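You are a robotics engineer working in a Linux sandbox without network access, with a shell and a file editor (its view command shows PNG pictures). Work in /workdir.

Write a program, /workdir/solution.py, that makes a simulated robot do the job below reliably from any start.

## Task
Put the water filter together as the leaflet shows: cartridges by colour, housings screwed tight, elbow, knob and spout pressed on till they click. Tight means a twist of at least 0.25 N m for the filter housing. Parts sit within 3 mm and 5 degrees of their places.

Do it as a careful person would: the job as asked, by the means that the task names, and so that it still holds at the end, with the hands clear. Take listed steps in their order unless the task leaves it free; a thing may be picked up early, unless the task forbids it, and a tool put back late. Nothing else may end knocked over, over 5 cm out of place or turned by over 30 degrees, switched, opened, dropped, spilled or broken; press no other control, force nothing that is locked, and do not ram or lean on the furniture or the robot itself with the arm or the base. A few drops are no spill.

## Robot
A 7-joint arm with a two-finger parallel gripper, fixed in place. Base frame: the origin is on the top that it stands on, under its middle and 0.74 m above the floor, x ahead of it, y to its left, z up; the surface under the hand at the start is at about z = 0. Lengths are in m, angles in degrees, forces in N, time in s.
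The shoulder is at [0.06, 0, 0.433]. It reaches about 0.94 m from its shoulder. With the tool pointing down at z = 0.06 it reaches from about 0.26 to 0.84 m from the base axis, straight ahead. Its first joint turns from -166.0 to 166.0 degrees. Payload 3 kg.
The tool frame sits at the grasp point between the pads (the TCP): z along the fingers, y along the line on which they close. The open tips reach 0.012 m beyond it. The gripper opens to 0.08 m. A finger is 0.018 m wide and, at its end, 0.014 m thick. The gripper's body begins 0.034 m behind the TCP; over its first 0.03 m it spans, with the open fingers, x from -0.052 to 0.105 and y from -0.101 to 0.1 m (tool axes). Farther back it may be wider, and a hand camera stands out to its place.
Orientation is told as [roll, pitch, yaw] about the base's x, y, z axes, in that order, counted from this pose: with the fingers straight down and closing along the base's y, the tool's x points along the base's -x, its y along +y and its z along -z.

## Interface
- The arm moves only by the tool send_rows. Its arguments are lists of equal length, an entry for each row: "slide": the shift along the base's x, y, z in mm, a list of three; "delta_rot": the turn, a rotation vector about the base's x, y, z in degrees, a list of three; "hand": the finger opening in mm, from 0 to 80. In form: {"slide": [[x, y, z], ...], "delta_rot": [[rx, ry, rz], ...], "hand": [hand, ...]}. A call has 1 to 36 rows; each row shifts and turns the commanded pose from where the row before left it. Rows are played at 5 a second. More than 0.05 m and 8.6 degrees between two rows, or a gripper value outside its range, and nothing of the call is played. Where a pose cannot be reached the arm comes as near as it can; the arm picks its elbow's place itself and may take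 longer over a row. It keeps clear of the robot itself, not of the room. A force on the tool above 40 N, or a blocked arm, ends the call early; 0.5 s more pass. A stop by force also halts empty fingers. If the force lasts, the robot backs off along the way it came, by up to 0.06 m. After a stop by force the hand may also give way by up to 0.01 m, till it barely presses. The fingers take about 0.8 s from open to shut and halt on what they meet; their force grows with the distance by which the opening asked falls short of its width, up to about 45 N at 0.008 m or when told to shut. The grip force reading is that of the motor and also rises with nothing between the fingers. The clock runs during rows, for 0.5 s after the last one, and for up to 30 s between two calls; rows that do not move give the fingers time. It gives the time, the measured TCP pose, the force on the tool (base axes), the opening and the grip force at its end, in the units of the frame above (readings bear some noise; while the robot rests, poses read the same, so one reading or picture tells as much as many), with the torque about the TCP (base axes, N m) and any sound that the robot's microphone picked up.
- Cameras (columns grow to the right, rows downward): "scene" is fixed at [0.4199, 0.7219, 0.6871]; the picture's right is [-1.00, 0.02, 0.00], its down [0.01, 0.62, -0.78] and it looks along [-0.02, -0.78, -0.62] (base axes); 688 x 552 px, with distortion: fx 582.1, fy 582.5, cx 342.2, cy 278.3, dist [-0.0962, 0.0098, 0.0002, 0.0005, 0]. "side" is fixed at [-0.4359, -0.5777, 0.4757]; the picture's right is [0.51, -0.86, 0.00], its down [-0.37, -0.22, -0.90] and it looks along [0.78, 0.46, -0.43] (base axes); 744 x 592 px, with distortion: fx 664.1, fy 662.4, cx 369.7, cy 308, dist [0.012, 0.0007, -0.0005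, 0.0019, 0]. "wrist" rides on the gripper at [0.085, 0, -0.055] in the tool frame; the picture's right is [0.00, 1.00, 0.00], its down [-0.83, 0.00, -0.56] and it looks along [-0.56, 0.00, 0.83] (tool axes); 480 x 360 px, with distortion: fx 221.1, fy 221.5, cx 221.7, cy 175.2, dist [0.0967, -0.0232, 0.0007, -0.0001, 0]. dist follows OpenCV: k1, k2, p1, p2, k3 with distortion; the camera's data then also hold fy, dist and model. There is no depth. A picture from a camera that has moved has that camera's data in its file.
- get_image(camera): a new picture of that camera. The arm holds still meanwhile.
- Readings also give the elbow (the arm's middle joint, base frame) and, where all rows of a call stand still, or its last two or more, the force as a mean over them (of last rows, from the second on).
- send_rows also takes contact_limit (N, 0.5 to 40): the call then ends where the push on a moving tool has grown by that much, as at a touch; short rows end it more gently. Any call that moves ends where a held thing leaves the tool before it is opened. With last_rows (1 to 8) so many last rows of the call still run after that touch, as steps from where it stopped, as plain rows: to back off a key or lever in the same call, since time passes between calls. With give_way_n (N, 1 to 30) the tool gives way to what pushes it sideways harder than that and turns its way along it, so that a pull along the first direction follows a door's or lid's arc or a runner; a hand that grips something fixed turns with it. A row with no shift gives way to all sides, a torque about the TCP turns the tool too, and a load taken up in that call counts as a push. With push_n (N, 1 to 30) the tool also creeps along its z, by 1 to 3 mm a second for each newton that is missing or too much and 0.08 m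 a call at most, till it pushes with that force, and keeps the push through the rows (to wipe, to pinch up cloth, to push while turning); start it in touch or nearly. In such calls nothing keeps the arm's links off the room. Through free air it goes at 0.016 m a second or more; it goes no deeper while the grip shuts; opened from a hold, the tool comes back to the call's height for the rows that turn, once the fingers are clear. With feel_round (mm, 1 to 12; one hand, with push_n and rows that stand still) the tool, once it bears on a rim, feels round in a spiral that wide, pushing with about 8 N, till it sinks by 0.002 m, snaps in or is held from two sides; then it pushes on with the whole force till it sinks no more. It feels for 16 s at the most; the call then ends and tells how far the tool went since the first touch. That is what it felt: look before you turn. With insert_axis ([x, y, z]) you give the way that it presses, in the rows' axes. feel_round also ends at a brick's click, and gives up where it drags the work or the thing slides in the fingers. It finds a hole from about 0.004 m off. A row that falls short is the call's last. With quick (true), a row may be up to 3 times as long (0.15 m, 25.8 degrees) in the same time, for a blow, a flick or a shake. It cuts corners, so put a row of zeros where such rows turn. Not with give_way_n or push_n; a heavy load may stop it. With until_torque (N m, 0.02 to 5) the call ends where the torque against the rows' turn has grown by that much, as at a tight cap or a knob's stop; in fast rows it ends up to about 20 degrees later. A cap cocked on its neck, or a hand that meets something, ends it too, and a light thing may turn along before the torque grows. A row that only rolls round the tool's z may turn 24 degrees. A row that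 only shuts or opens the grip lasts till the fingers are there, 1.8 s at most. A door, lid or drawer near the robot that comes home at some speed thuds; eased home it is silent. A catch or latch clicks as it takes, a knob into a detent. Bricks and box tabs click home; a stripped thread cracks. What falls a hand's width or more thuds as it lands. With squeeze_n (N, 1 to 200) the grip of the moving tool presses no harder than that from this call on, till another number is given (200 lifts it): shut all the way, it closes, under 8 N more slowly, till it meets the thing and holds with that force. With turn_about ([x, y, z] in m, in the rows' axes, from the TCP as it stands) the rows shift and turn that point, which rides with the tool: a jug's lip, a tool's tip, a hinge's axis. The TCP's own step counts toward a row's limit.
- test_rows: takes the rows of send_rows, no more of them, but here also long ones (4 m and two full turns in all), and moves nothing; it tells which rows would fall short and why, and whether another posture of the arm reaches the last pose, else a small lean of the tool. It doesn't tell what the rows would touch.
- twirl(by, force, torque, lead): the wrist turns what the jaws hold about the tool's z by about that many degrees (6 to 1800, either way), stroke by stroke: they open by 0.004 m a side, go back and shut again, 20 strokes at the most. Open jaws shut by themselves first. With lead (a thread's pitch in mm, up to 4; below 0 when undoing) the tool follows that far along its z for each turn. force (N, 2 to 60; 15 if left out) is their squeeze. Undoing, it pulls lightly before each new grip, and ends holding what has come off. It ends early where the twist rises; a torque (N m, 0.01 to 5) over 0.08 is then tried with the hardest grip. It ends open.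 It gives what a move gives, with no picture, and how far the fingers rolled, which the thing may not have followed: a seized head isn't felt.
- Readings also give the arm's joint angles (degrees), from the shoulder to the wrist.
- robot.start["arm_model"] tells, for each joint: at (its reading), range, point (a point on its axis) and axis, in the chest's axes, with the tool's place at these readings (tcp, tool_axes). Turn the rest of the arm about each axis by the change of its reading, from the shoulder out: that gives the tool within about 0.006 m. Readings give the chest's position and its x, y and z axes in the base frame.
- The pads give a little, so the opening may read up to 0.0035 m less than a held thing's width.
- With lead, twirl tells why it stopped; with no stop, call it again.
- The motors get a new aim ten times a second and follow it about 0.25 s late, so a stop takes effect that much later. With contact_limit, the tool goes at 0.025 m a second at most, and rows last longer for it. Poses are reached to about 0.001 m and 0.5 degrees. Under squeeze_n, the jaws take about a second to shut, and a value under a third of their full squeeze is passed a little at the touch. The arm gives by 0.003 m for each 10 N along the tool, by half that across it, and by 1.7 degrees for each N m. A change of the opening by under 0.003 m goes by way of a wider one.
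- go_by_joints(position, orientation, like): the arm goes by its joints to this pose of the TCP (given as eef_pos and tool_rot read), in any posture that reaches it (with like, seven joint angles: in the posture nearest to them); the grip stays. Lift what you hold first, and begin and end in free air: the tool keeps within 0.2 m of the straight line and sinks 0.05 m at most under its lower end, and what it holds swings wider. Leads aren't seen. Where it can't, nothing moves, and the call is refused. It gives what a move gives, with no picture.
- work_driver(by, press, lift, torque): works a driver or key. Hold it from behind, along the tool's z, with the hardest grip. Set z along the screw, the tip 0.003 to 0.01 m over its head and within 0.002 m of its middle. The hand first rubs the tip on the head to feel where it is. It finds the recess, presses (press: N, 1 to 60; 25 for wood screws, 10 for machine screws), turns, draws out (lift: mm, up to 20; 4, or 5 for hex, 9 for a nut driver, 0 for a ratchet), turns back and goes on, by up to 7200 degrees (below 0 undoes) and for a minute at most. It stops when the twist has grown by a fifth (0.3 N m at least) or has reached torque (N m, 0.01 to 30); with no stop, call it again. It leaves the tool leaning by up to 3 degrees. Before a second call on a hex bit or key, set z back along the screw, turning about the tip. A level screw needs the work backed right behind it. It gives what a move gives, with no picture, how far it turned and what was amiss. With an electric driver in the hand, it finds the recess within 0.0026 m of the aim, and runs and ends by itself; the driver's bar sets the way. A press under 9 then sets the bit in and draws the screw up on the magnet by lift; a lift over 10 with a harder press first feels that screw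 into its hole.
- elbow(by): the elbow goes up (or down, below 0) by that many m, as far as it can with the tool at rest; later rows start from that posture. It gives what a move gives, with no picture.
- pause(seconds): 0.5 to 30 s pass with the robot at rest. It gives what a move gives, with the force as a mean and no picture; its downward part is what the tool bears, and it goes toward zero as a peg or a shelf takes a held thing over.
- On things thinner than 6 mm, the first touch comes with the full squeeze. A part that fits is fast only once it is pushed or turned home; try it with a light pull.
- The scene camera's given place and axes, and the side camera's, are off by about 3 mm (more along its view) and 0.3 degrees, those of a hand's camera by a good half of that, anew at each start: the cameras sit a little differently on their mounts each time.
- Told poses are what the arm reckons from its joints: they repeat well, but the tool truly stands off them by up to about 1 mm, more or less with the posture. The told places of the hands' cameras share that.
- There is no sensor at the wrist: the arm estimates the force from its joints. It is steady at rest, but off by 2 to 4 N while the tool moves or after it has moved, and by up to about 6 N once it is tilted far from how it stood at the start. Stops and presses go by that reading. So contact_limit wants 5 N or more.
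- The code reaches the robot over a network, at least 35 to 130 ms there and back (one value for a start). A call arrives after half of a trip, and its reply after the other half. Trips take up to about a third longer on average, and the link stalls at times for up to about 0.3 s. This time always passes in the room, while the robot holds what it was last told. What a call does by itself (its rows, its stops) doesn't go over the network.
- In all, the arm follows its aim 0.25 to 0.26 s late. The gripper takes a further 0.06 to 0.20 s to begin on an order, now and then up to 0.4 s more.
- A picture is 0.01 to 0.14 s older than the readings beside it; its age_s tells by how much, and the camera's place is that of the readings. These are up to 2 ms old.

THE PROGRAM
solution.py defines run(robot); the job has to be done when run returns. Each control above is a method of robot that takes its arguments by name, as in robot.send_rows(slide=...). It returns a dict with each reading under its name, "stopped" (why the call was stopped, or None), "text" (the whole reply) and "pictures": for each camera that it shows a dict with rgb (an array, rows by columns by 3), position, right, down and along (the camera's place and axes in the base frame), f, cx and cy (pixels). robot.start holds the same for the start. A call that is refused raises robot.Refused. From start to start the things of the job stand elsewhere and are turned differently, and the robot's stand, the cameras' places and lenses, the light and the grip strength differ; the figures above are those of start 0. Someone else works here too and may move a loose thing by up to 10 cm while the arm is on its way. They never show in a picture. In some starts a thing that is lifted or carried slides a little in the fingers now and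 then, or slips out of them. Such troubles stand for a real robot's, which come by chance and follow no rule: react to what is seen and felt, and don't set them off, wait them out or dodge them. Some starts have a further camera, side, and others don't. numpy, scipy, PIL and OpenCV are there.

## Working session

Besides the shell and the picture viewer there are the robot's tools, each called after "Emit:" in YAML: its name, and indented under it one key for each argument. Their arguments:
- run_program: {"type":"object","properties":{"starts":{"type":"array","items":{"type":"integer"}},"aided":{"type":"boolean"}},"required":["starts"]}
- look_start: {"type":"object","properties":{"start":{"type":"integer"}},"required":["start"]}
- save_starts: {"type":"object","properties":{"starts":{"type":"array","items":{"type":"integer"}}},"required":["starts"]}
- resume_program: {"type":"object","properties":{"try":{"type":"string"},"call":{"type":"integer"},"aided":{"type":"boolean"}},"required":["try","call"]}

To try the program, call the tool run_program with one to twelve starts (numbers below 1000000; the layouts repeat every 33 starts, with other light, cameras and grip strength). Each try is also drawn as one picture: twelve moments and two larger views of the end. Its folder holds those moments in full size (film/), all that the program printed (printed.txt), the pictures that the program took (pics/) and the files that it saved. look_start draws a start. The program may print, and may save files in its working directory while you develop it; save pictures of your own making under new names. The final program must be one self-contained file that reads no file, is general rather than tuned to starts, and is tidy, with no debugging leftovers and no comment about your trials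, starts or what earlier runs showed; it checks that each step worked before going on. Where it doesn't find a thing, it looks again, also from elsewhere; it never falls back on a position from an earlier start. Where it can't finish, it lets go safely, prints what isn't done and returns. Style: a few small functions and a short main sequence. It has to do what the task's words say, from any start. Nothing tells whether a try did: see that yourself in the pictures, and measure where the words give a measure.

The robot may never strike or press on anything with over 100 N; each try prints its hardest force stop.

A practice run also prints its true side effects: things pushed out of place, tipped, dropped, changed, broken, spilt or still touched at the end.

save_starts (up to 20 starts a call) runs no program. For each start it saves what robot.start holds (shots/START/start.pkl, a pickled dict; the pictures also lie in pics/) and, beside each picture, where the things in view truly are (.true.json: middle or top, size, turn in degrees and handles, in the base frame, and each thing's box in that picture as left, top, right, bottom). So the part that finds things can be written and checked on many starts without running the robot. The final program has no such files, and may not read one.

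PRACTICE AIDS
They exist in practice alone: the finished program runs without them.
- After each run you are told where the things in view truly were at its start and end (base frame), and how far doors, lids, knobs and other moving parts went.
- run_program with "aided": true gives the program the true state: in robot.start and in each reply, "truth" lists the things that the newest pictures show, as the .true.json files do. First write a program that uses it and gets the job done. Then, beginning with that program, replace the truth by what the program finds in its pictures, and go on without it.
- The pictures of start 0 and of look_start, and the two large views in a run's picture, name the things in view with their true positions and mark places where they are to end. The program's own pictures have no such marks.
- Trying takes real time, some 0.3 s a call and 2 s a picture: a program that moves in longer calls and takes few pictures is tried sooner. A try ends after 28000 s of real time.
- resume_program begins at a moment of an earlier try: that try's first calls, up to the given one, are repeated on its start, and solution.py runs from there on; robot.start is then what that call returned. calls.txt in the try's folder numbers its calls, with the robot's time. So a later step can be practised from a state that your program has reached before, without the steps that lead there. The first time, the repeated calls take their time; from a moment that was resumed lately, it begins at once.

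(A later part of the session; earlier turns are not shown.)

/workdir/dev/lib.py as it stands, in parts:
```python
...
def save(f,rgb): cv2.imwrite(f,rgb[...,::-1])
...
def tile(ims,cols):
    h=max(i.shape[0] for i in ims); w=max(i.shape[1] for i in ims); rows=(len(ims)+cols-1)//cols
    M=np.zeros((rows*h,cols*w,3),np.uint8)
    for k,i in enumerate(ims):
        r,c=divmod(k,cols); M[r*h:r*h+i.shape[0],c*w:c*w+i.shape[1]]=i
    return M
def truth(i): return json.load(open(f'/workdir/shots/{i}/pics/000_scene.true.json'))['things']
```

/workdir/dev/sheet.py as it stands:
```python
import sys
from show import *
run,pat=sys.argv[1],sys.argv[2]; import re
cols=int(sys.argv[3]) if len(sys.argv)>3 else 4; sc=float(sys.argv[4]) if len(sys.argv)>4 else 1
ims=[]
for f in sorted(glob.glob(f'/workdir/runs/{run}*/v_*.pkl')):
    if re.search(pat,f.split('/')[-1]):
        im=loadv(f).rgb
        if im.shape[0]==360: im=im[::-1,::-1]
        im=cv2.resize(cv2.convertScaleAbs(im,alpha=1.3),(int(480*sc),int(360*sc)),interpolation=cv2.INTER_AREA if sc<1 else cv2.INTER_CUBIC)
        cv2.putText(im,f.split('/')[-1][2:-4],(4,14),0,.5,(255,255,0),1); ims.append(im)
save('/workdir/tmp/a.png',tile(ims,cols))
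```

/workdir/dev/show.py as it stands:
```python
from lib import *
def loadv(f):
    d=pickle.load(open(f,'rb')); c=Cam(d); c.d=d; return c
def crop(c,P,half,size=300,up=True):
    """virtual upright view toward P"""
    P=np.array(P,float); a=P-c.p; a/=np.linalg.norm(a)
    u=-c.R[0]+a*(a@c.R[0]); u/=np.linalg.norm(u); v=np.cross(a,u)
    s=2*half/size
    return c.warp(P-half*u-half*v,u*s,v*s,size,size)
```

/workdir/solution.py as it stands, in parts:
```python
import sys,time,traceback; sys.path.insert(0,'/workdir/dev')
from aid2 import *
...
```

Emit:
run_program:
  starts: [2,9,10,14,16,32,20,29,26,0]
  aided: true

```text
start 2: the program ran to its end; ended at 27 s after 27 calls; force stops 0; side effects: none; picture: runs/014_start2/film.png
truly, at the start (base frame, m): filter base middle [0.336, -0.047, 0.032], turned -127.0 degrees; housing seal middle [0.122, -0.196, 0.018], turned -135.0 degrees; white sediment cartridge middle [0.546, -0.077, 0.048], turned -122.0 degrees; cartridge stopper middle [0.318, -0.485, 0.012], turned 34.0 degrees; housing seal middle [0.186, -0.26, 0.018], turned -135.0 degrees; black carbon cartridge middle [0.642, 0.035, 0.048], turned -141.0 degrees; cartridge stopper middle [0.435, -0.116, 0.012], turned -164.0 degrees; housing seal middle [0.25, -0.323, 0.018], turned -135.0 degrees; orange ceramic cartridge middle [0.471, 0.233, 0.048], turned -111.0 degrees; cartridge stopper middle [0.096, -0.373, 0.02], turned 28.0 degrees; inlet screen middle [-0.033, -0.389, 0.014], turned 112.0 degrees; filter housing middle [0.575, 0.258, 0.065], turned 38.0 degrees; filter housing middle [0.618, 0.131, 0.065], turned -158.0 degrees; filter housing middle [0.721, 0.074, 0.065], turned 141.0 degrees; inlet elbow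 middle [-0.005, -0.303, 0.025], turned -32.0 degrees; swan neck spout middle [0.196, -0.398, 0.102], turned 135.0 degrees
truly, at the end (base frame, m): filter base middle [0.336, -0.047, 0.032], turned -127.0 degrees; housing seal middle [0.122, -0.196, 0.018], turned -135.0 degrees; white sediment cartridge middle [0.546, -0.077, 0.048], turned -122.0 degrees; cartridge stopper middle [0.318, -0.485, 0.012], turned 34.0 degrees; housing seal middle [0.186, -0.26, 0.018], turned -135.0 degrees; black carbon cartridge middle [0.642, 0.035, 0.048], turned -141.0 degrees; cartridge stopper middle [0.435, -0.116, 0.012], turned -164.0 degrees; housing seal middle [0.25, -0.323, 0.018], turned -135.0 degrees; orange ceramic cartridge middle [0.471, 0.233, 0.048], turned -111.0 degrees; cartridge stopper middle [0.096, -0.373, 0.02], turned 28.0 degrees; inlet screen middle [-0.033, -0.389, 0.014], turned 112.0 degrees; filter housing middle [0.575, 0.258, 0.065], turned 38.0 degrees; filter housing middle [0.618, 0.131, 0.065], turned -158.0 degrees; filter housing middle [0.721, 0.074, 0.065], turned 141.0 degrees; inlet elbow middle [-0.005, -0.303, 0.025], turned -32.0 degrees; swan neck spout middle [0.196, -0.398, 0.102], turned 135.0 degrees

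start 9: the program ran to its end; ended at 33 s after 29 calls; force stops 0; side effects: none; picture: runs/014_start9/film.png
truly, at the start (base frame, m): filter base middle [0.212, 0.162, 0.032], turned -84.0 degrees; housing seal middle [0.174, -0.089, 0.018], turned -87.0 degrees; white sediment cartridge middle [0.334, 0.319, 0.048], turned 82.0 degrees; cartridge stopper middle [0.246, -0.218, 0.02], turned -125.0 degrees; housing seal middle [0.264, -0.085, 0.018], turned -87.0 degrees; black carbon cartridge middle [0.361, 0.241, 0.048], turned -147.0 degrees; cartridge stopper middle [0.305, -0.193, 0.02], turned -115.0 degrees; housing seal middle [0.354, -0.081, 0.018], turned -87.0 degrees; orange ceramic cartridge middle [0.171, 0.401, 0.048], turned 57.0 degrees; cartridge stopper middle [0.371, -0.317, 0.012], turned 37.0 degrees; inlet screen middle [0.282, -0.308, 0.014], turned -10.0 degrees; filter housing middle [0.037, 0.476, 0.065], turned 136.0 degrees; filter housing middle [0.186, 0.497, 0.065], turned -124.0 degrees; filter housing middle [0.407, 0.495, 0.065], turned 138.0 degrees; inlet elbow middle [0.172, -0.29, 0.014], turned -151.0 degrees; swan neck spout middle [0.374, -0.17, 0.102], turned -177.0 degrees
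truly, at the end (base frame, m): filter base middle [0.212, 0.162, 0.032], turned -84.0 degrees; housing seal middle [0.174, -0.089, 0.018], turned -87.0 degrees; white sediment cartridge middle [0.334, 0.319, 0.048], turned 82.0 degrees; cartridge stopper middle [0.246, -0.218, 0.02], turned -125.0 degrees; housing seal middle [0.264, -0.085, 0.018], turned -87.0 degrees; black carbon cartridge middle [0.361, 0.241, 0.048], turned -147.0 degrees; cartridge stopper middle [0.305, -0.193, 0.02], turned -115.0 degrees; housing seal middle [0.354, -0.081, 0.018], turned -87.0 degrees; orange ceramic cartridge middle [0.171, 0.401, 0.048], turned 57.0 degrees; cartridge stopper middle [0.371, -0.317, 0.012], turned 37.0 degrees; inlet screen middle [0.282, -0.308, 0.014], turned -10.0 degrees; filter housing middle [0.037, 0.476, 0.065], turned 136.0 degrees; filter housing middle [0.186, 0.497, 0.065], turned -124.0 degrees; filter housing middle [0.407, 0.495, 0.065], turned 138.0 degrees; inlet elbow middle [0.172, -0.29, 0.014], turned -151.0 degrees; swan neck spout middle [0.374, -0.17, 0.102], turned -177.0 degrees

start 10: the program ran to its end; ended at 34 s after 30 calls; force stops 0; side effects: none; picture: runs/014_start10/film.png
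truly, at the start (base frame, m): filter base middle [0.309, 0.133, 0.032], turned -92.0 degrees; housing seal middle [0.146, -0.156, 0.018], turned -91.0 degrees; white sediment cartridge middle [0.239, 0.375, 0.048], turned 72.0 degrees; cartridge stopper middle [0.443, -0.047, 0.012], turned 155.0 degrees; housing seal middle [0.236, -0.157, 0.018], turned -91.0 degrees; black carbon cartridge middle [0.542, 0.364, 0.048], turned 105.0 degrees; cartridge stopper middle [0.409, -0.332, 0.012], turned -5.0 degrees; housing seal middle [0.326, -0.159, 0.018], turned -91.0 degrees; orange ceramic cartridge middle [0.104, 0.362, 0.048], turned 85.0 degrees; cartridge stopper middle [0.416, 0.167, 0.012], turned -23.0 degrees; inlet screen middle [0.113, -0.294, 0.022], turned 62.0 degrees; filter housing middle [0.162, 0.489, 0.065], turned -105.0 degrees; filter housing middle [0.396, 0.405, 0.065], turned 178.0 degrees; filter housing middle [0.465, 0.5, 0.065], turned 85.0 degrees; inlet elbow middle [0.209, -0.323, 0.024], turned 2.0 degrees; swan neck spout middle [0.34, -0.25, 0.102], turned 179.0 degrees
truly, at the end (base frame, m): filter base middle [0.309, 0.133, 0.032], turned -92.0 degrees; housing seal middle [0.146, -0.156, 0.018], turned -91.0 degrees; white sediment cartridge middle [0.239, 0.375, 0.048], turned 72.0 degrees; cartridge stopper middle [0.443, -0.047, 0.012], turned 155.0 degrees; housing seal middle [0.236, -0.157, 0.018], turned -91.0 degrees; black carbon cartridge middle [0.542, 0.364, 0.048], turned 105.0 degrees; cartridge stopper middle [0.409, -0.332, 0.012], turned -5.0 degrees; housing seal middle [0.326, -0.159, 0.018], turned -91.0 degrees; orange ceramic cartridge middle [0.104, 0.362, 0.048], turned 85.0 degrees; cartridge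 stopper middle [0.416, 0.167, 0.012], turned -23.0 degrees; inlet screen middle [0.113, -0.294, 0.022], turned 62.0 degrees; filter housing middle [0.162, 0.489, 0.065], turned -105.0 degrees; filter housing middle [0.396, 0.405, 0.065], turned 178.0 degrees; filter housing middle [0.465, 0.5, 0.065], turned 85.0 degrees; inlet elbow middle [0.209, -0.323, 0.024], turned 2.0 degrees; swan neck spout middle [0.34, -0.25, 0.102], turned 179.0 degrees

start 14: the program ran to its end; ended at 21 s after 19 calls; force stops 0; side effects: none; picture: runs/014_start14/film.png
truly, at the start (base frame, m): filter base middle [0.234, 0.306, 0.032], turned 171.0 degrees; housing seal middle [0.2, 0.074, 0.018], turned -84.0 degrees; white sediment cartridge middle [0.329, 0.437, 0.048], turned 51.0 degrees; cartridge stopper middle [0.271, 0.005, 0.02], turned -59.0 degrees; housing seal middle [0.289, 0.083, 0.018], turned -84.0 degrees; black carbon cartridge middle [0.413, 0.439, 0.048], turned -94.0 degrees; cartridge stopper middle [0.552, 0.048, 0.012], turned 29.0 degrees; housing seal middle [0.379, 0.092, 0.018], turned -84.0 degrees; orange ceramic cartridge middle [0.126, 0.461, 0.048], turned -21.0 degrees; cartridge stopper middle [0.281, -0.205, 0.012], turned -2.0 degrees; inlet screen middle [0.475, -0.104, 0.014], turned -165.0 degrees; filter housing middle [0.133, 0.572, 0.065], turned -3.0 degrees; filter housing middle [0.284, 0.649, 0.065], turned 45.0 degrees; filter housing middle [0.421, 0.646, 0.065], turned 173.0 degrees; inlet elbow middle [0.309, -0.108, 0.014], turned 179.0 degrees; swan neck spout middle [0.403, 0.004, 0.102], turned -174.0 degrees
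truly, at the end (base frame, m): filter base middle [0.234, 0.306, 0.032], turned 171.0 degrees; housing seal middle [0.2, 0.074, 0.018], turned -84.0 degrees; white sediment cartridge middle [0.329, 0.437, 0.048], turned 51.0 degrees; cartridge stopper middle [0.271, 0.005, 0.02], turned -59.0 degrees; housing seal middle [0.289, 0.083, 0.018], turned -84.0 degrees; black carbon cartridge middle [0.413, 0.439, 0.048], turned -94.0 degrees; cartridge stopper middle [0.552, 0.048, 0.012], turned 29.0 degrees; housing seal middle [0.379, 0.092, 0.018], turned -84.0 degrees; orange ceramic cartridge middle [0.126, 0.461, 0.048], turned -21.0 degrees; cartridge stopper middle [0.281, -0.205, 0.012], turned -2.0 degrees; inlet screen middle [0.475, -0.104, 0.014], turned -165.0 degrees; filter housing middle [0.133, 0.572, 0.065], turned -3.0 degrees; filter housing middle [0.284, 0.649, 0.065], turned 45.0 degrees; filter housing middle [0.421, 0.646, 0.065], turned 173.0 degrees; inlet elbow middle [0.309, -0.108, 0.014], turned 179.0 degrees; swan neck spout middle [0.403, 0.004, 0.102], turned -174.0 degrees

start 16: the program ran to its end; ended at 22 s after 25 calls; force stops 0; side effects: none; picture: runs/014_start16/film.png
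truly, at the start (base frame, m): filter base middle [0.289, 0.265, 0.032], turned 3.0 degrees; housing seal middle [0.23, -0.046, 0.018], turned -82.0 degrees; white sediment cartridge middle [0.424, 0.447, 0.048], turned 129.0 degrees; cartridge stopper middle [0.269, -0.276, 0.012], turned 71.0 degrees; housing seal middle [0.319, -0.034, 0.018], turned -82.0 degrees; black carbon cartridge middle [0.352, 0.394, 0.048], turned 36.0 degrees; cartridge stopper middle [0.34, 0.124, 0.012], turned -149.0 degrees; housing seal middle [0.408, -0.023, 0.018], turned -82.0 degrees; orange ceramic cartridge middle [0.111, 0.45, 0.048], turned 43.0 degrees; cartridge stopper middle [0.509, -0.175, 0.012], turned 165.0 degrees; inlet screen middle [0.27, -0.153, 0.017], turned 145.0 degrees; filter housing middle [0.24, 0.48, 0.065], turned -65.0 degrees; filter housing middle [0.249, 0.588, 0.065], turned -102.0 degrees; filter housing middle [0.339, 0.551, 0.065], turned 107.0 degrees; inlet elbow middle [0.108, -0.173, 0.018], turned 142.0 degrees; swan neck spout middle [0.435, -0.11, 0.102], turned -173.0 degrees
truly, at the end (base frame, m): filter base middle [0.289, 0.265, 0.032], turned 3.0 degrees; housing seal middle [0.23, -0.046, 0.018], turned -82.0 degrees; white sediment cartridge middle [0.424, 0.447, 0.048], turned 129.0 degrees; cartridge stopper middle [0.269, -0.276, 0.012], turned 71.0 degrees; housing seal middle [0.319, -0.034, 0.018], turned -82.0 degrees; black carbon cartridge middle [0.352, 0.394, 0.048], turned 36.0 degrees; cartridge stopper middle [0.34, 0.124, 0.012], turned -149.0 degrees; housing seal middle [0.408, -0.023, 0.018], turned -82.0 degrees; orange ceramic cartridge middle [0.111, 0.45, 0.048], turned 43.0 degrees; cartridge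 stopper middle [0.509, -0.175, 0.012], turned 165.0 degrees; inlet screen middle [0.27, -0.153, 0.017], turned 145.0 degrees; filter housing middle [0.24, 0.48, 0.065], turned -65.0 degrees; filter housing middle [0.249, 0.588, 0.065], turned -102.0 degrees; filter housing middle [0.339, 0.551, 0.065], turned 107.0 degrees; inlet elbow middle [0.108, -0.173, 0.018], turned 142.0 degrees; swan neck spout middle [0.435, -0.11, 0.102], turned -173.0 degrees

start 32: the program ran to its end; ended at 30 s after 29 calls; force stops 0; side effects: none; picture: runs/014_start32/film.png
truly, at the start (base frame, m): filter base middle [0.312, 0.153, 0.032], turned -75.0 degrees; housing seal middle [0.171, -0.096, 0.018], turned -89.0 degrees; white sediment cartridge middle [0.264, 0.4, 0.048], turned -140.0 degrees; cartridge stopper middle [0.074, -0.31, 0.012], turned -146.0 degrees; housing seal middle [0.261, -0.095, 0.018], turned -89.0 degrees; black carbon cartridge middle [0.411, 0.423, 0.048], turned 86.0 degrees; cartridge stopper middle [0.31, -0.192, 0.02], turned 36.0 degrees; housing seal middle [0.351, -0.093, 0.018], turned -89.0 degrees; orange ceramic cartridge middle [0.085, 0.277, 0.048], turned -103.0 degrees; cartridge stopper middle [0.497, -0.14, 0.012], turned -148.0 degrees; inlet screen middle [0.49, -0.3, 0.014], turned -111.0 degrees; filter housing middle [0.089, 0.446, 0.065], turned -23.0 degrees; filter housing middle [0.3, 0.482, 0.065], turned 112.0 degrees; filter housing middle [0.449, 0.511, 0.065], turned 14.0 degrees; inlet elbow middle [0.301, -0.282, 0.014], turned -35.0 degrees; swan neck spout middle [0.367, -0.183, 0.102], turned -179.0 degrees
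truly, at the end (base frame, m): filter base middle [0.312, 0.153, 0.032], turned -75.0 degrees; housing seal middle [0.171, -0.096, 0.018], turned -89.0 degrees; white sediment cartridge middle [0.264, 0.4, 0.048], turned -140.0 degrees; cartridge stopper middle [0.074, -0.31, 0.012], turned -146.0 degrees; housing seal middle [0.261, -0.095, 0.018], turned -89.0 degrees; black carbon cartridge middle [0.411, 0.423, 0.048], turned 86.0 degrees; cartridge stopper middle [0.31, -0.192, 0.02], turned 36.0 degrees; housing seal middle [0.351, -0.093, 0.018], turned -89.0 degrees; orange ceramic cartridge middle [0.085, 0.277, 0.048], turned -103.0 degrees; cartridge stopper middle [0.497, -0.14, 0.012], turned -148.0 degrees; inlet screen middle [0.49, -0.3, 0.014], turned -111.0 degrees; filter housing middle [0.089, 0.446, 0.065], turned -23.0 degrees; filter housing middle [0.3, 0.482, 0.065], turned 112.0 degrees; filter housing middle [0.449, 0.511, 0.065], turned 14.0 degrees; inlet elbow middle [0.301, -0.282, 0.014], turned -35.0 degrees; swan neck spout middle [0.367, -0.183, 0.102], turned -179.0 degrees

start 20: the program ran to its end; ended at 30 s after 29 calls; force stops 0; side effects: none; picture: runs/014_start20/film.png
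truly, at the start (base frame, m): filter base middle [0.232, 0.139, 0.032], turned 106.0 degrees; housing seal middle [0.157, -0.15, 0.018], turned -86.0 degrees; white sediment cartridge middle [0.422, 0.38, 0.048], turned 154.0 degrees; cartridge stopper middle [0.462, -0.127, 0.012], turned -136.0 degrees; housing seal middle [0.246, -0.144, 0.018], turned -86.0 degrees; black carbon cartridge middle [0.426, 0.28, 0.048], turned -21.0 degrees; cartridge stopper middle [0.29, -0.375, 0.012], turned -133.0 degrees; housing seal middle [0.336, -0.138, 0.018], turned -86.0 degrees; orange ceramic cartridge middle [0.132, 0.369, 0.048], turned 6.0 degrees; cartridge stopper middle [0.457, 0.079, 0.012], turned -24.0 degrees; inlet screen middle [0.452, -0.315, 0.014], turned -95.0 degrees; filter housing middle [0.181, 0.468, 0.065], turned 79.0 degrees; filter housing middle [0.298, 0.484, 0.065], turned 160.0 degrees; filter housing middle [0.5, 0.437, 0.065], turned 8.0 degrees; inlet elbow middle [0.221, -0.283, 0.026], turned -176.0 degrees; swan neck spout middle [0.357, -0.227, 0.102], turned -176.0 degrees
truly, at the end (base frame, m): filter base middle [0.232, 0.139, 0.032], turned 106.0 degrees; housing seal middle [0.157, -0.15, 0.018], turned -86.0 degrees; white sediment cartridge middle [0.422, 0.38, 0.048], turned 154.0 degrees; cartridge stopper middle [0.462, -0.127, 0.012], turned -136.0 degrees; housing seal middle [0.246, -0.144, 0.018], turned -86.0 degrees; black carbon cartridge middle [0.426, 0.28, 0.048], turned -21.0 degrees; cartridge stopper middle [0.29, -0.375, 0.012], turned -133.0 degrees; housing seal middle [0.336, -0.138, 0.018], turned -86.0 degrees; orange ceramic cartridge middle [0.132, 0.369, 0.048], turned 6.0 degrees; cartridge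 stopper middle [0.457, 0.079, 0.012], turned -24.0 degrees; inlet screen middle [0.452, -0.315, 0.014], turned -95.0 degrees; filter housing middle [0.181, 0.468, 0.065], turned 79.0 degrees; filter housing middle [0.298, 0.484, 0.065], turned 160.0 degrees; filter housing middle [0.5, 0.437, 0.065], turned 8.0 degrees; inlet elbow middle [0.221, -0.283, 0.026], turned -176.0 degrees; swan neck spout middle [0.357, -0.227, 0.102], turned -176.0 degrees

start 29: the program ran to its end; ended at 21 s after 22 calls; force stops 0; side effects: none; picture: runs/014_start29/film.png
truly, at the start (base frame, m): filter base middle [0.294, 0.395, 0.032], turned -94.0 degrees; housing seal middle [0.182, 0.138, 0.018], turned -93.0 degrees; white sediment cartridge middle [0.176, 0.519, 0.048], turned -116.0 degrees; cartridge stopper middle [0.447, 0.032, 0.012], turned -85.0 degrees; housing seal middle [0.272, 0.132, 0.018], turned -93.0 degrees; black carbon cartridge middle [0.379, 0.663, 0.048], turned 82.0 degrees; cartridge stopper middle [0.461, 0.355, 0.012], turned -177.0 degrees; housing seal middle [0.362, 0.127, 0.018], turned -93.0 degrees; orange ceramic cartridge middle [0.087, 0.553, 0.048], turned -57.0 degrees; cartridge stopper middle [0.55, 0.098, 0.012], turned 15.0 degrees; inlet screen middle [0.302, 0.057, 0.022], turned -162.0 degrees; filter housing middle [0.094, 0.662, 0.065], turned 143.0 degrees; filter housing middle [0.196, 0.738, 0.065], turned 138.0 degrees; filter housing middle [0.319, 0.767, 0.065], turned 156.0 degrees; inlet elbow middle [0.178, -0.016, 0.026], turned 75.0 degrees; swan neck spout middle [0.372, 0.036, 0.102], turned 177.0 degrees
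truly, at the end (base frame, m): filter base middle [0.294, 0.395, 0.032], turned -94.0 degrees; housing seal middle [0.182, 0.138, 0.018], turned -93.0 degrees; white sediment cartridge middle [0.176, 0.519, 0.048], turned -116.0 degrees; cartridge stopper middle [0.447, 0.032, 0.012], turned -85.0 degrees; housing seal middle [0.272, 0.132, 0.018], turned -93.0 degrees; black carbon cartridge middle [0.379, 0.663, 0.048], turned 82.0 degrees; cartridge stopper middle [0.461, 0.355, 0.012], turned -177.0 degrees; housing seal middle [0.362, 0.127, 0.018], turned -93.0 degrees; orange ceramic cartridge middle [0.087, 0.553, 0.048], turned -57.0 degrees; cartridge stopper middle [0.55, 0.098, 0.012], turned 15.0 degrees; inlet screen middle [0.302, 0.057, 0.022], turned -162.0 degrees; filter housing middle [0.094, 0.662, 0.065], turned 143.0 degrees; filter housing middle [0.196, 0.738, 0.065], turned 138.0 degrees; filter housing middle [0.319, 0.767, 0.065], turned 156.0 degrees; inlet elbow middle [0.178, -0.016, 0.026], turned 75.0 degrees; swan neck spout middle [0.372, 0.036, 0.102], turned 177.0 degrees

start 26: the program ran to its end; ended at 23 s after 22 calls; force stops 0; side effects: none; picture: runs/014_start26/film.png
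truly, at the start (base frame, m): filter base middle [0.339, 0.393, 0.032], turned -83.0 degrees; housing seal middle [0.225, 0.148, 0.018], turned -90.0 degrees; white sediment cartridge middle [0.335, 0.648, 0.048], turned 88.0 degrees; cartridge stopper middle [0.193, 0.318, 0.012], turned 175.0 degrees; housing seal middle [0.315, 0.148, 0.018], turned -90.0 degrees; black carbon cartridge middle [0.522, 0.657, 0.048], turned -2.0 degrees; cartridge stopper middle [0.492, 0.075, 0.012], turned 159.0 degrees; housing seal middle [0.405, 0.148, 0.018], turned -90.0 degrees; orange ceramic cartridge middle [0.155, 0.556, 0.048], turned 95.0 degrees; cartridge stopper middle [0.462, 0.248, 0.012], turned 166.0 degrees; inlet screen middle [0.464, -0.082, 0.014], turned -93.0 degrees; filter housing middle [0.204, 0.714, 0.065], turned 94.0 degrees; filter housing middle [0.282, 0.758, 0.065], turned -88.0 degrees; filter housing middle [0.44, 0.76, 0.065], turned -61.0 degrees; inlet elbow middle [0.244, -0.057, 0.018], turned -57.0 degrees; swan neck spout middle [0.42, 0.058, 0.102], turned 180.0 degrees
truly, at the end (base frame, m): filter base middle [0.339, 0.393, 0.032], turned -83.0 degrees; housing seal middle [0.225, 0.148, 0.018], turned -90.0 degrees; white sediment cartridge middle [0.335, 0.648, 0.048], turned 88.0 degrees; cartridge stopper middle [0.193, 0.318, 0.012], turned 175.0 degrees; housing seal middle [0.315, 0.148, 0.018], turned -90.0 degrees; black carbon cartridge middle [0.522, 0.657, 0.048], turned -2.0 degrees; cartridge stopper middle [0.492, 0.075, 0.012], turned 159.0 degrees; housing seal middle [0.405, 0.148, 0.018], turned -90.0 degrees; orange ceramic cartridge middle [0.155, 0.556, 0.048], turned 95.0 degrees; cartridge stopper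 middle [0.462, 0.248, 0.012], turned 166.0 degrees; inlet screen middle [0.464, -0.082, 0.014], turned -93.0 degrees; filter housing middle [0.204, 0.714, 0.065], turned 94.0 degrees; filter housing middle [0.282, 0.758, 0.065], turned -88.0 degrees; filter housing middle [0.44, 0.76, 0.065], turned -61.0 degrees; inlet elbow middle [0.244, -0.057, 0.018], turned -57.0 degrees; swan neck spout middle [0.42, 0.058, 0.102], turned 180.0 degrees

start 0: the program ran to its end; ended at 33 s after 31 calls; force stops 0; side effects: none; picture: runs/014_start0/film.png
truly, at the start (base frame, m): filter base middle [0.351, -0.005, 0.032], turned -25.0 degrees; housing seal middle [0.141, -0.194, 0.018], turned -137.0 degrees; white sediment cartridge middle [0.525, 0.044, 0.048], turned -72.0 degrees; cartridge stopper middle [0.356, -0.241, 0.012], turned 142.0 degrees; housing seal middle [0.203, -0.26, 0.018], turned -137.0 degrees; black carbon cartridge middle [0.628, 0.0, 0.048], turned -152.0 degrees; cartridge stopper middle [0.069, -0.447, 0.012], turned 48.0 degrees; housing seal middle [0.264, -0.325, 0.018], turned -137.0 degrees; orange ceramic cartridge middle [0.331, 0.256, 0.048], turned -170.0 degrees; cartridge stopper middle [0.242, -0.122, 0.012], turned -38.0 degrees; inlet screen middle [0.123, -0.272, 0.022], turned 2.0 degrees; filter housing middle [0.491, 0.13, 0.065], turned 101.0 degrees; filter housing middle [0.647, 0.179, 0.065], turned 143.0 degrees; filter housing middle [0.758, 0.056, 0.065], turned -171.0 degrees; inlet elbow middle [-0.106, -0.216, 0.018], turned 81.0 degrees; swan neck spout middle [0.209, -0.398, 0.102], turned 133.0 degrees
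truly, at the end (base frame, m): filter base middle [0.351, -0.005, 0.032], turned -25.0 degrees; housing seal middle [0.141, -0.194, 0.018], turned -137.0 degrees; white sediment cartridge middle [0.525, 0.044, 0.048], turned -72.0 degrees; cartridge stopper middle [0.356, -0.241, 0.012], turned 142.0 degrees; housing seal middle [0.203, -0.26, 0.018], turned -137.0 degrees; black carbon cartridge middle [0.628, 0.0, 0.048], turned -152.0 degrees; cartridge stopper middle [0.069, -0.447, 0.012], turned 48.0 degrees; housing seal middle [0.264, -0.325, 0.018], turned -137.0 degrees; orange ceramic cartridge middle [0.331, 0.256, 0.048], turned -170.0 degrees; cartridge stopper middle [0.242, -0.122, 0.012], turned -38.0 degrees; inlet screen middle [0.123, -0.272, 0.022], turned 2.0 degrees; filter housing middle [0.491, 0.13, 0.065], turned 101.0 degrees; filter housing middle [0.647, 0.179, 0.065], turned 143.0 degrees; filter housing middle [0.758, 0.056, 0.065], turned -171.0 degrees; inlet elbow middle [-0.106, -0.216, 0.018], turned 81.0 degrees; swan neck spout middle [0.209, -0.398, 0.102], turned 133.0 degrees
```

```bash
cd /workdir/dev; python3 sheet.py 014_start9 'survey' 4 .9; cp ../tmp/a.png ../tmp/b.png; grep -h REFUSED ../runs/014*/log.txt | head; cat > /workdir/tmp/c.py <<'E'
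import sys; sys.path.insert(0,'/workdir/dev')
from show import *
ims=[]
for s,n in[(2,'elbow'),(10,'elbow'),(9,'elbow'),(32,'elbow'),(16,'screen'),(14,'elbow'),(29,'elbow'),(20,'elbow'),(0,'screen')]:
    t=[t for t in truth(s) if n in t['name']][0]; print(s,t)
    fs=sorted(glob.glob(f'/workdir/runs/014_start{s}/v_*{n}.pkl')) or glob.glob(f'/workdir/runs/014_start{s}/v_*survey.pkl')
    V=sorted([loadv(f) for f in fs],key=lambda c:np.linalg.norm(c.p-t['centre']))[:2]
    for c in V:
        im=cv2.convertScaleAbs(crop(c,t['centre'],.06,280),alpha=1.3); cv2.putText(im,str(s),(4,18),0,.7,(255,255,0),2); ims.append(im)
save('/workdir/tmp/a.png',tile(ims,6))
E
python3 /workdir/tmp/c.py
```

```text
2 {'name': 'inlet elbow', 'centre': [-0.005, -0.303, 0.025], 'size': [0.032, 0.05, 0.036], 'yaw': -32.0, 'tilt': 17, 'foot_top_z': [-0.001, 0.05], 'box': [326, 405, 353, 437]}
10 {'name': 'inlet elbow', 'centre': [0.209, -0.323, 0.024], 'size': [0.032, 0.05, 0.036], 'yaw': 2.0, 'tilt': 16, 'foot_top_z': [0.0, 0.049], 'box': [447, 163, 463, 182]}
9 {'name': 'inlet elbow', 'centre': [0.172, -0.29, 0.014], 'size': [0.032, 0.05, 0.036], 'yaw': -151.0, 'tilt': 90, 'foot_top_z': [-0.008, 0.036], 'box': [431, 187, 442, 204]}
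32 {'name': 'inlet elbow', 'centre': [0.301, -0.282, 0.014], 'size': [0.032, 0.05, 0.036], 'yaw': -35.0, 'tilt': 90, 'foot_top_z': [-0.007, 0.035], 'box': [223, 188, 242, 205]}
16 {'name': 'inlet screen', 'centre': [0.27, -0.153, 0.017], 'size': [0.022, 0.022, 0.028], 'yaw': 145.0, 'tilt': 71, 'foot_top_z': [-0.002, 0.036], 'box': [304, 383, 318, 394]}
14 {'name': 'inlet elbow', 'centre': [0.309, -0.108, 0.014], 'size': [0.032, 0.05, 0.036], 'yaw': 179.0, 'tilt': 90, 'foot_top_z': [-0.008, 0.036], 'box': [426, 221, 450, 239]}
29 {'name': 'inlet elbow', 'centre': [0.178, -0.016, 0.026], 'size': [0.032, 0.05, 0.036], 'yaw': 75.0, 'tilt': 0, 'foot_top_z': [0.008, 0.044], 'box': [517, 226, 530, 240]}
20 {'name': 'inlet elbow', 'centre': [0.221, -0.283, 0.026], 'size': [0.032, 0.05, 0.036], 'yaw': -176.0, 'tilt': 0, 'foot_top_z': [0.008, 0.044], 'box': [406, 367, 426, 386]}
0 {'name': 'inlet screen', 'centre': [0.123, -0.272, 0.022], 'size': [0.022, 0.022, 0.028], 'yaw': 2.0, 'tilt': 0, 'foot_top_z': [0.008, 0.036], 'box': [469, 221, 480, 235]}
```

View /workdir/tmp/b.png

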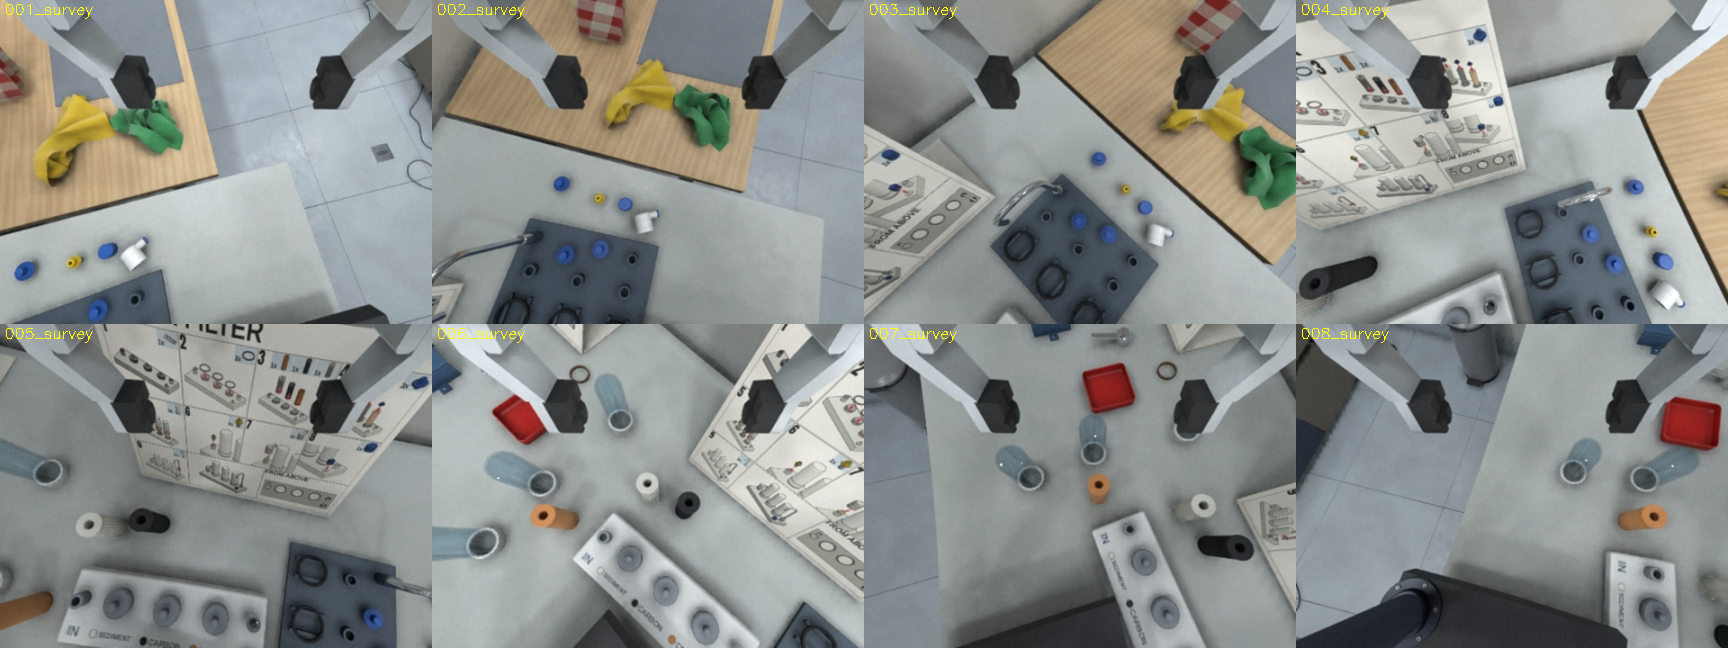

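View /workdir/tmp/a.png

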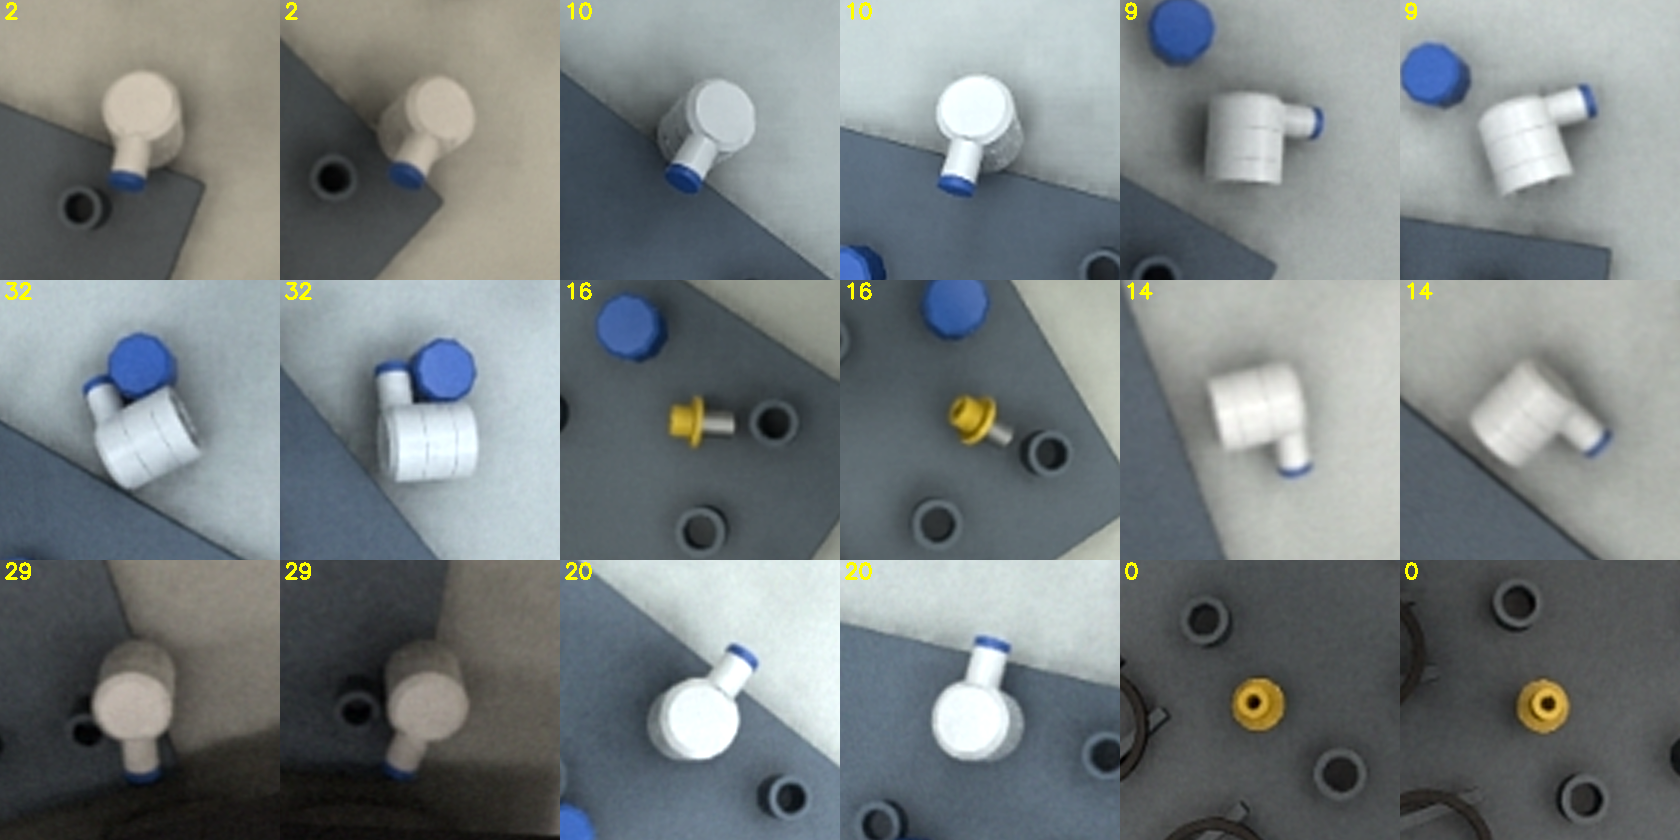

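```bash
cd /workdir; ls runs/009_start1/*.pkl runs/012_start1/*.pkl runs/008_start1/*.pkl runs/007_start1/*.pkl| sed 's/runs.//; s/_start1.v_/:/; s/.pkl//' | grep -v '_s$' | tr '\n' ' '; cd dev; python3 sheet.py 012_start1 'knob|held|spout' 4 .9;  cp ../tmp/a.png ../tmp/b.png; python3 sheet.py 009_start1 '[^s]\.pkl' 4 .9; python3 -c "
import cv2,numpy as np
a=cv2.imread('/workdir/tmp/a.png');b=cv2.imread('/workdir/tmp/b.png');cv2.imwrite('/workdir/tmp/a.png',np.vstack([a[-648:],b]))"
```

```text
007:002_pre 007:003_held 007:005_above 007:007_put 007:008_after 007:010_pre 007:011_held 007:013_above 007:015_put 007:016_after 008:002_after 008:005_pre 008:006_above 008:007_put 009:006_tight 012:002_held 012:003_prescreen 012:004_postscreen 012:006_preelbow 012:007_postelbow 012:009_preknob 012:010_postknob 012:011_held 012:013_prespout 012:014_postspout 012:015_spout 012:017_precart 012:018_postcart 012:019_prestopper 012:020_poststopper 
```

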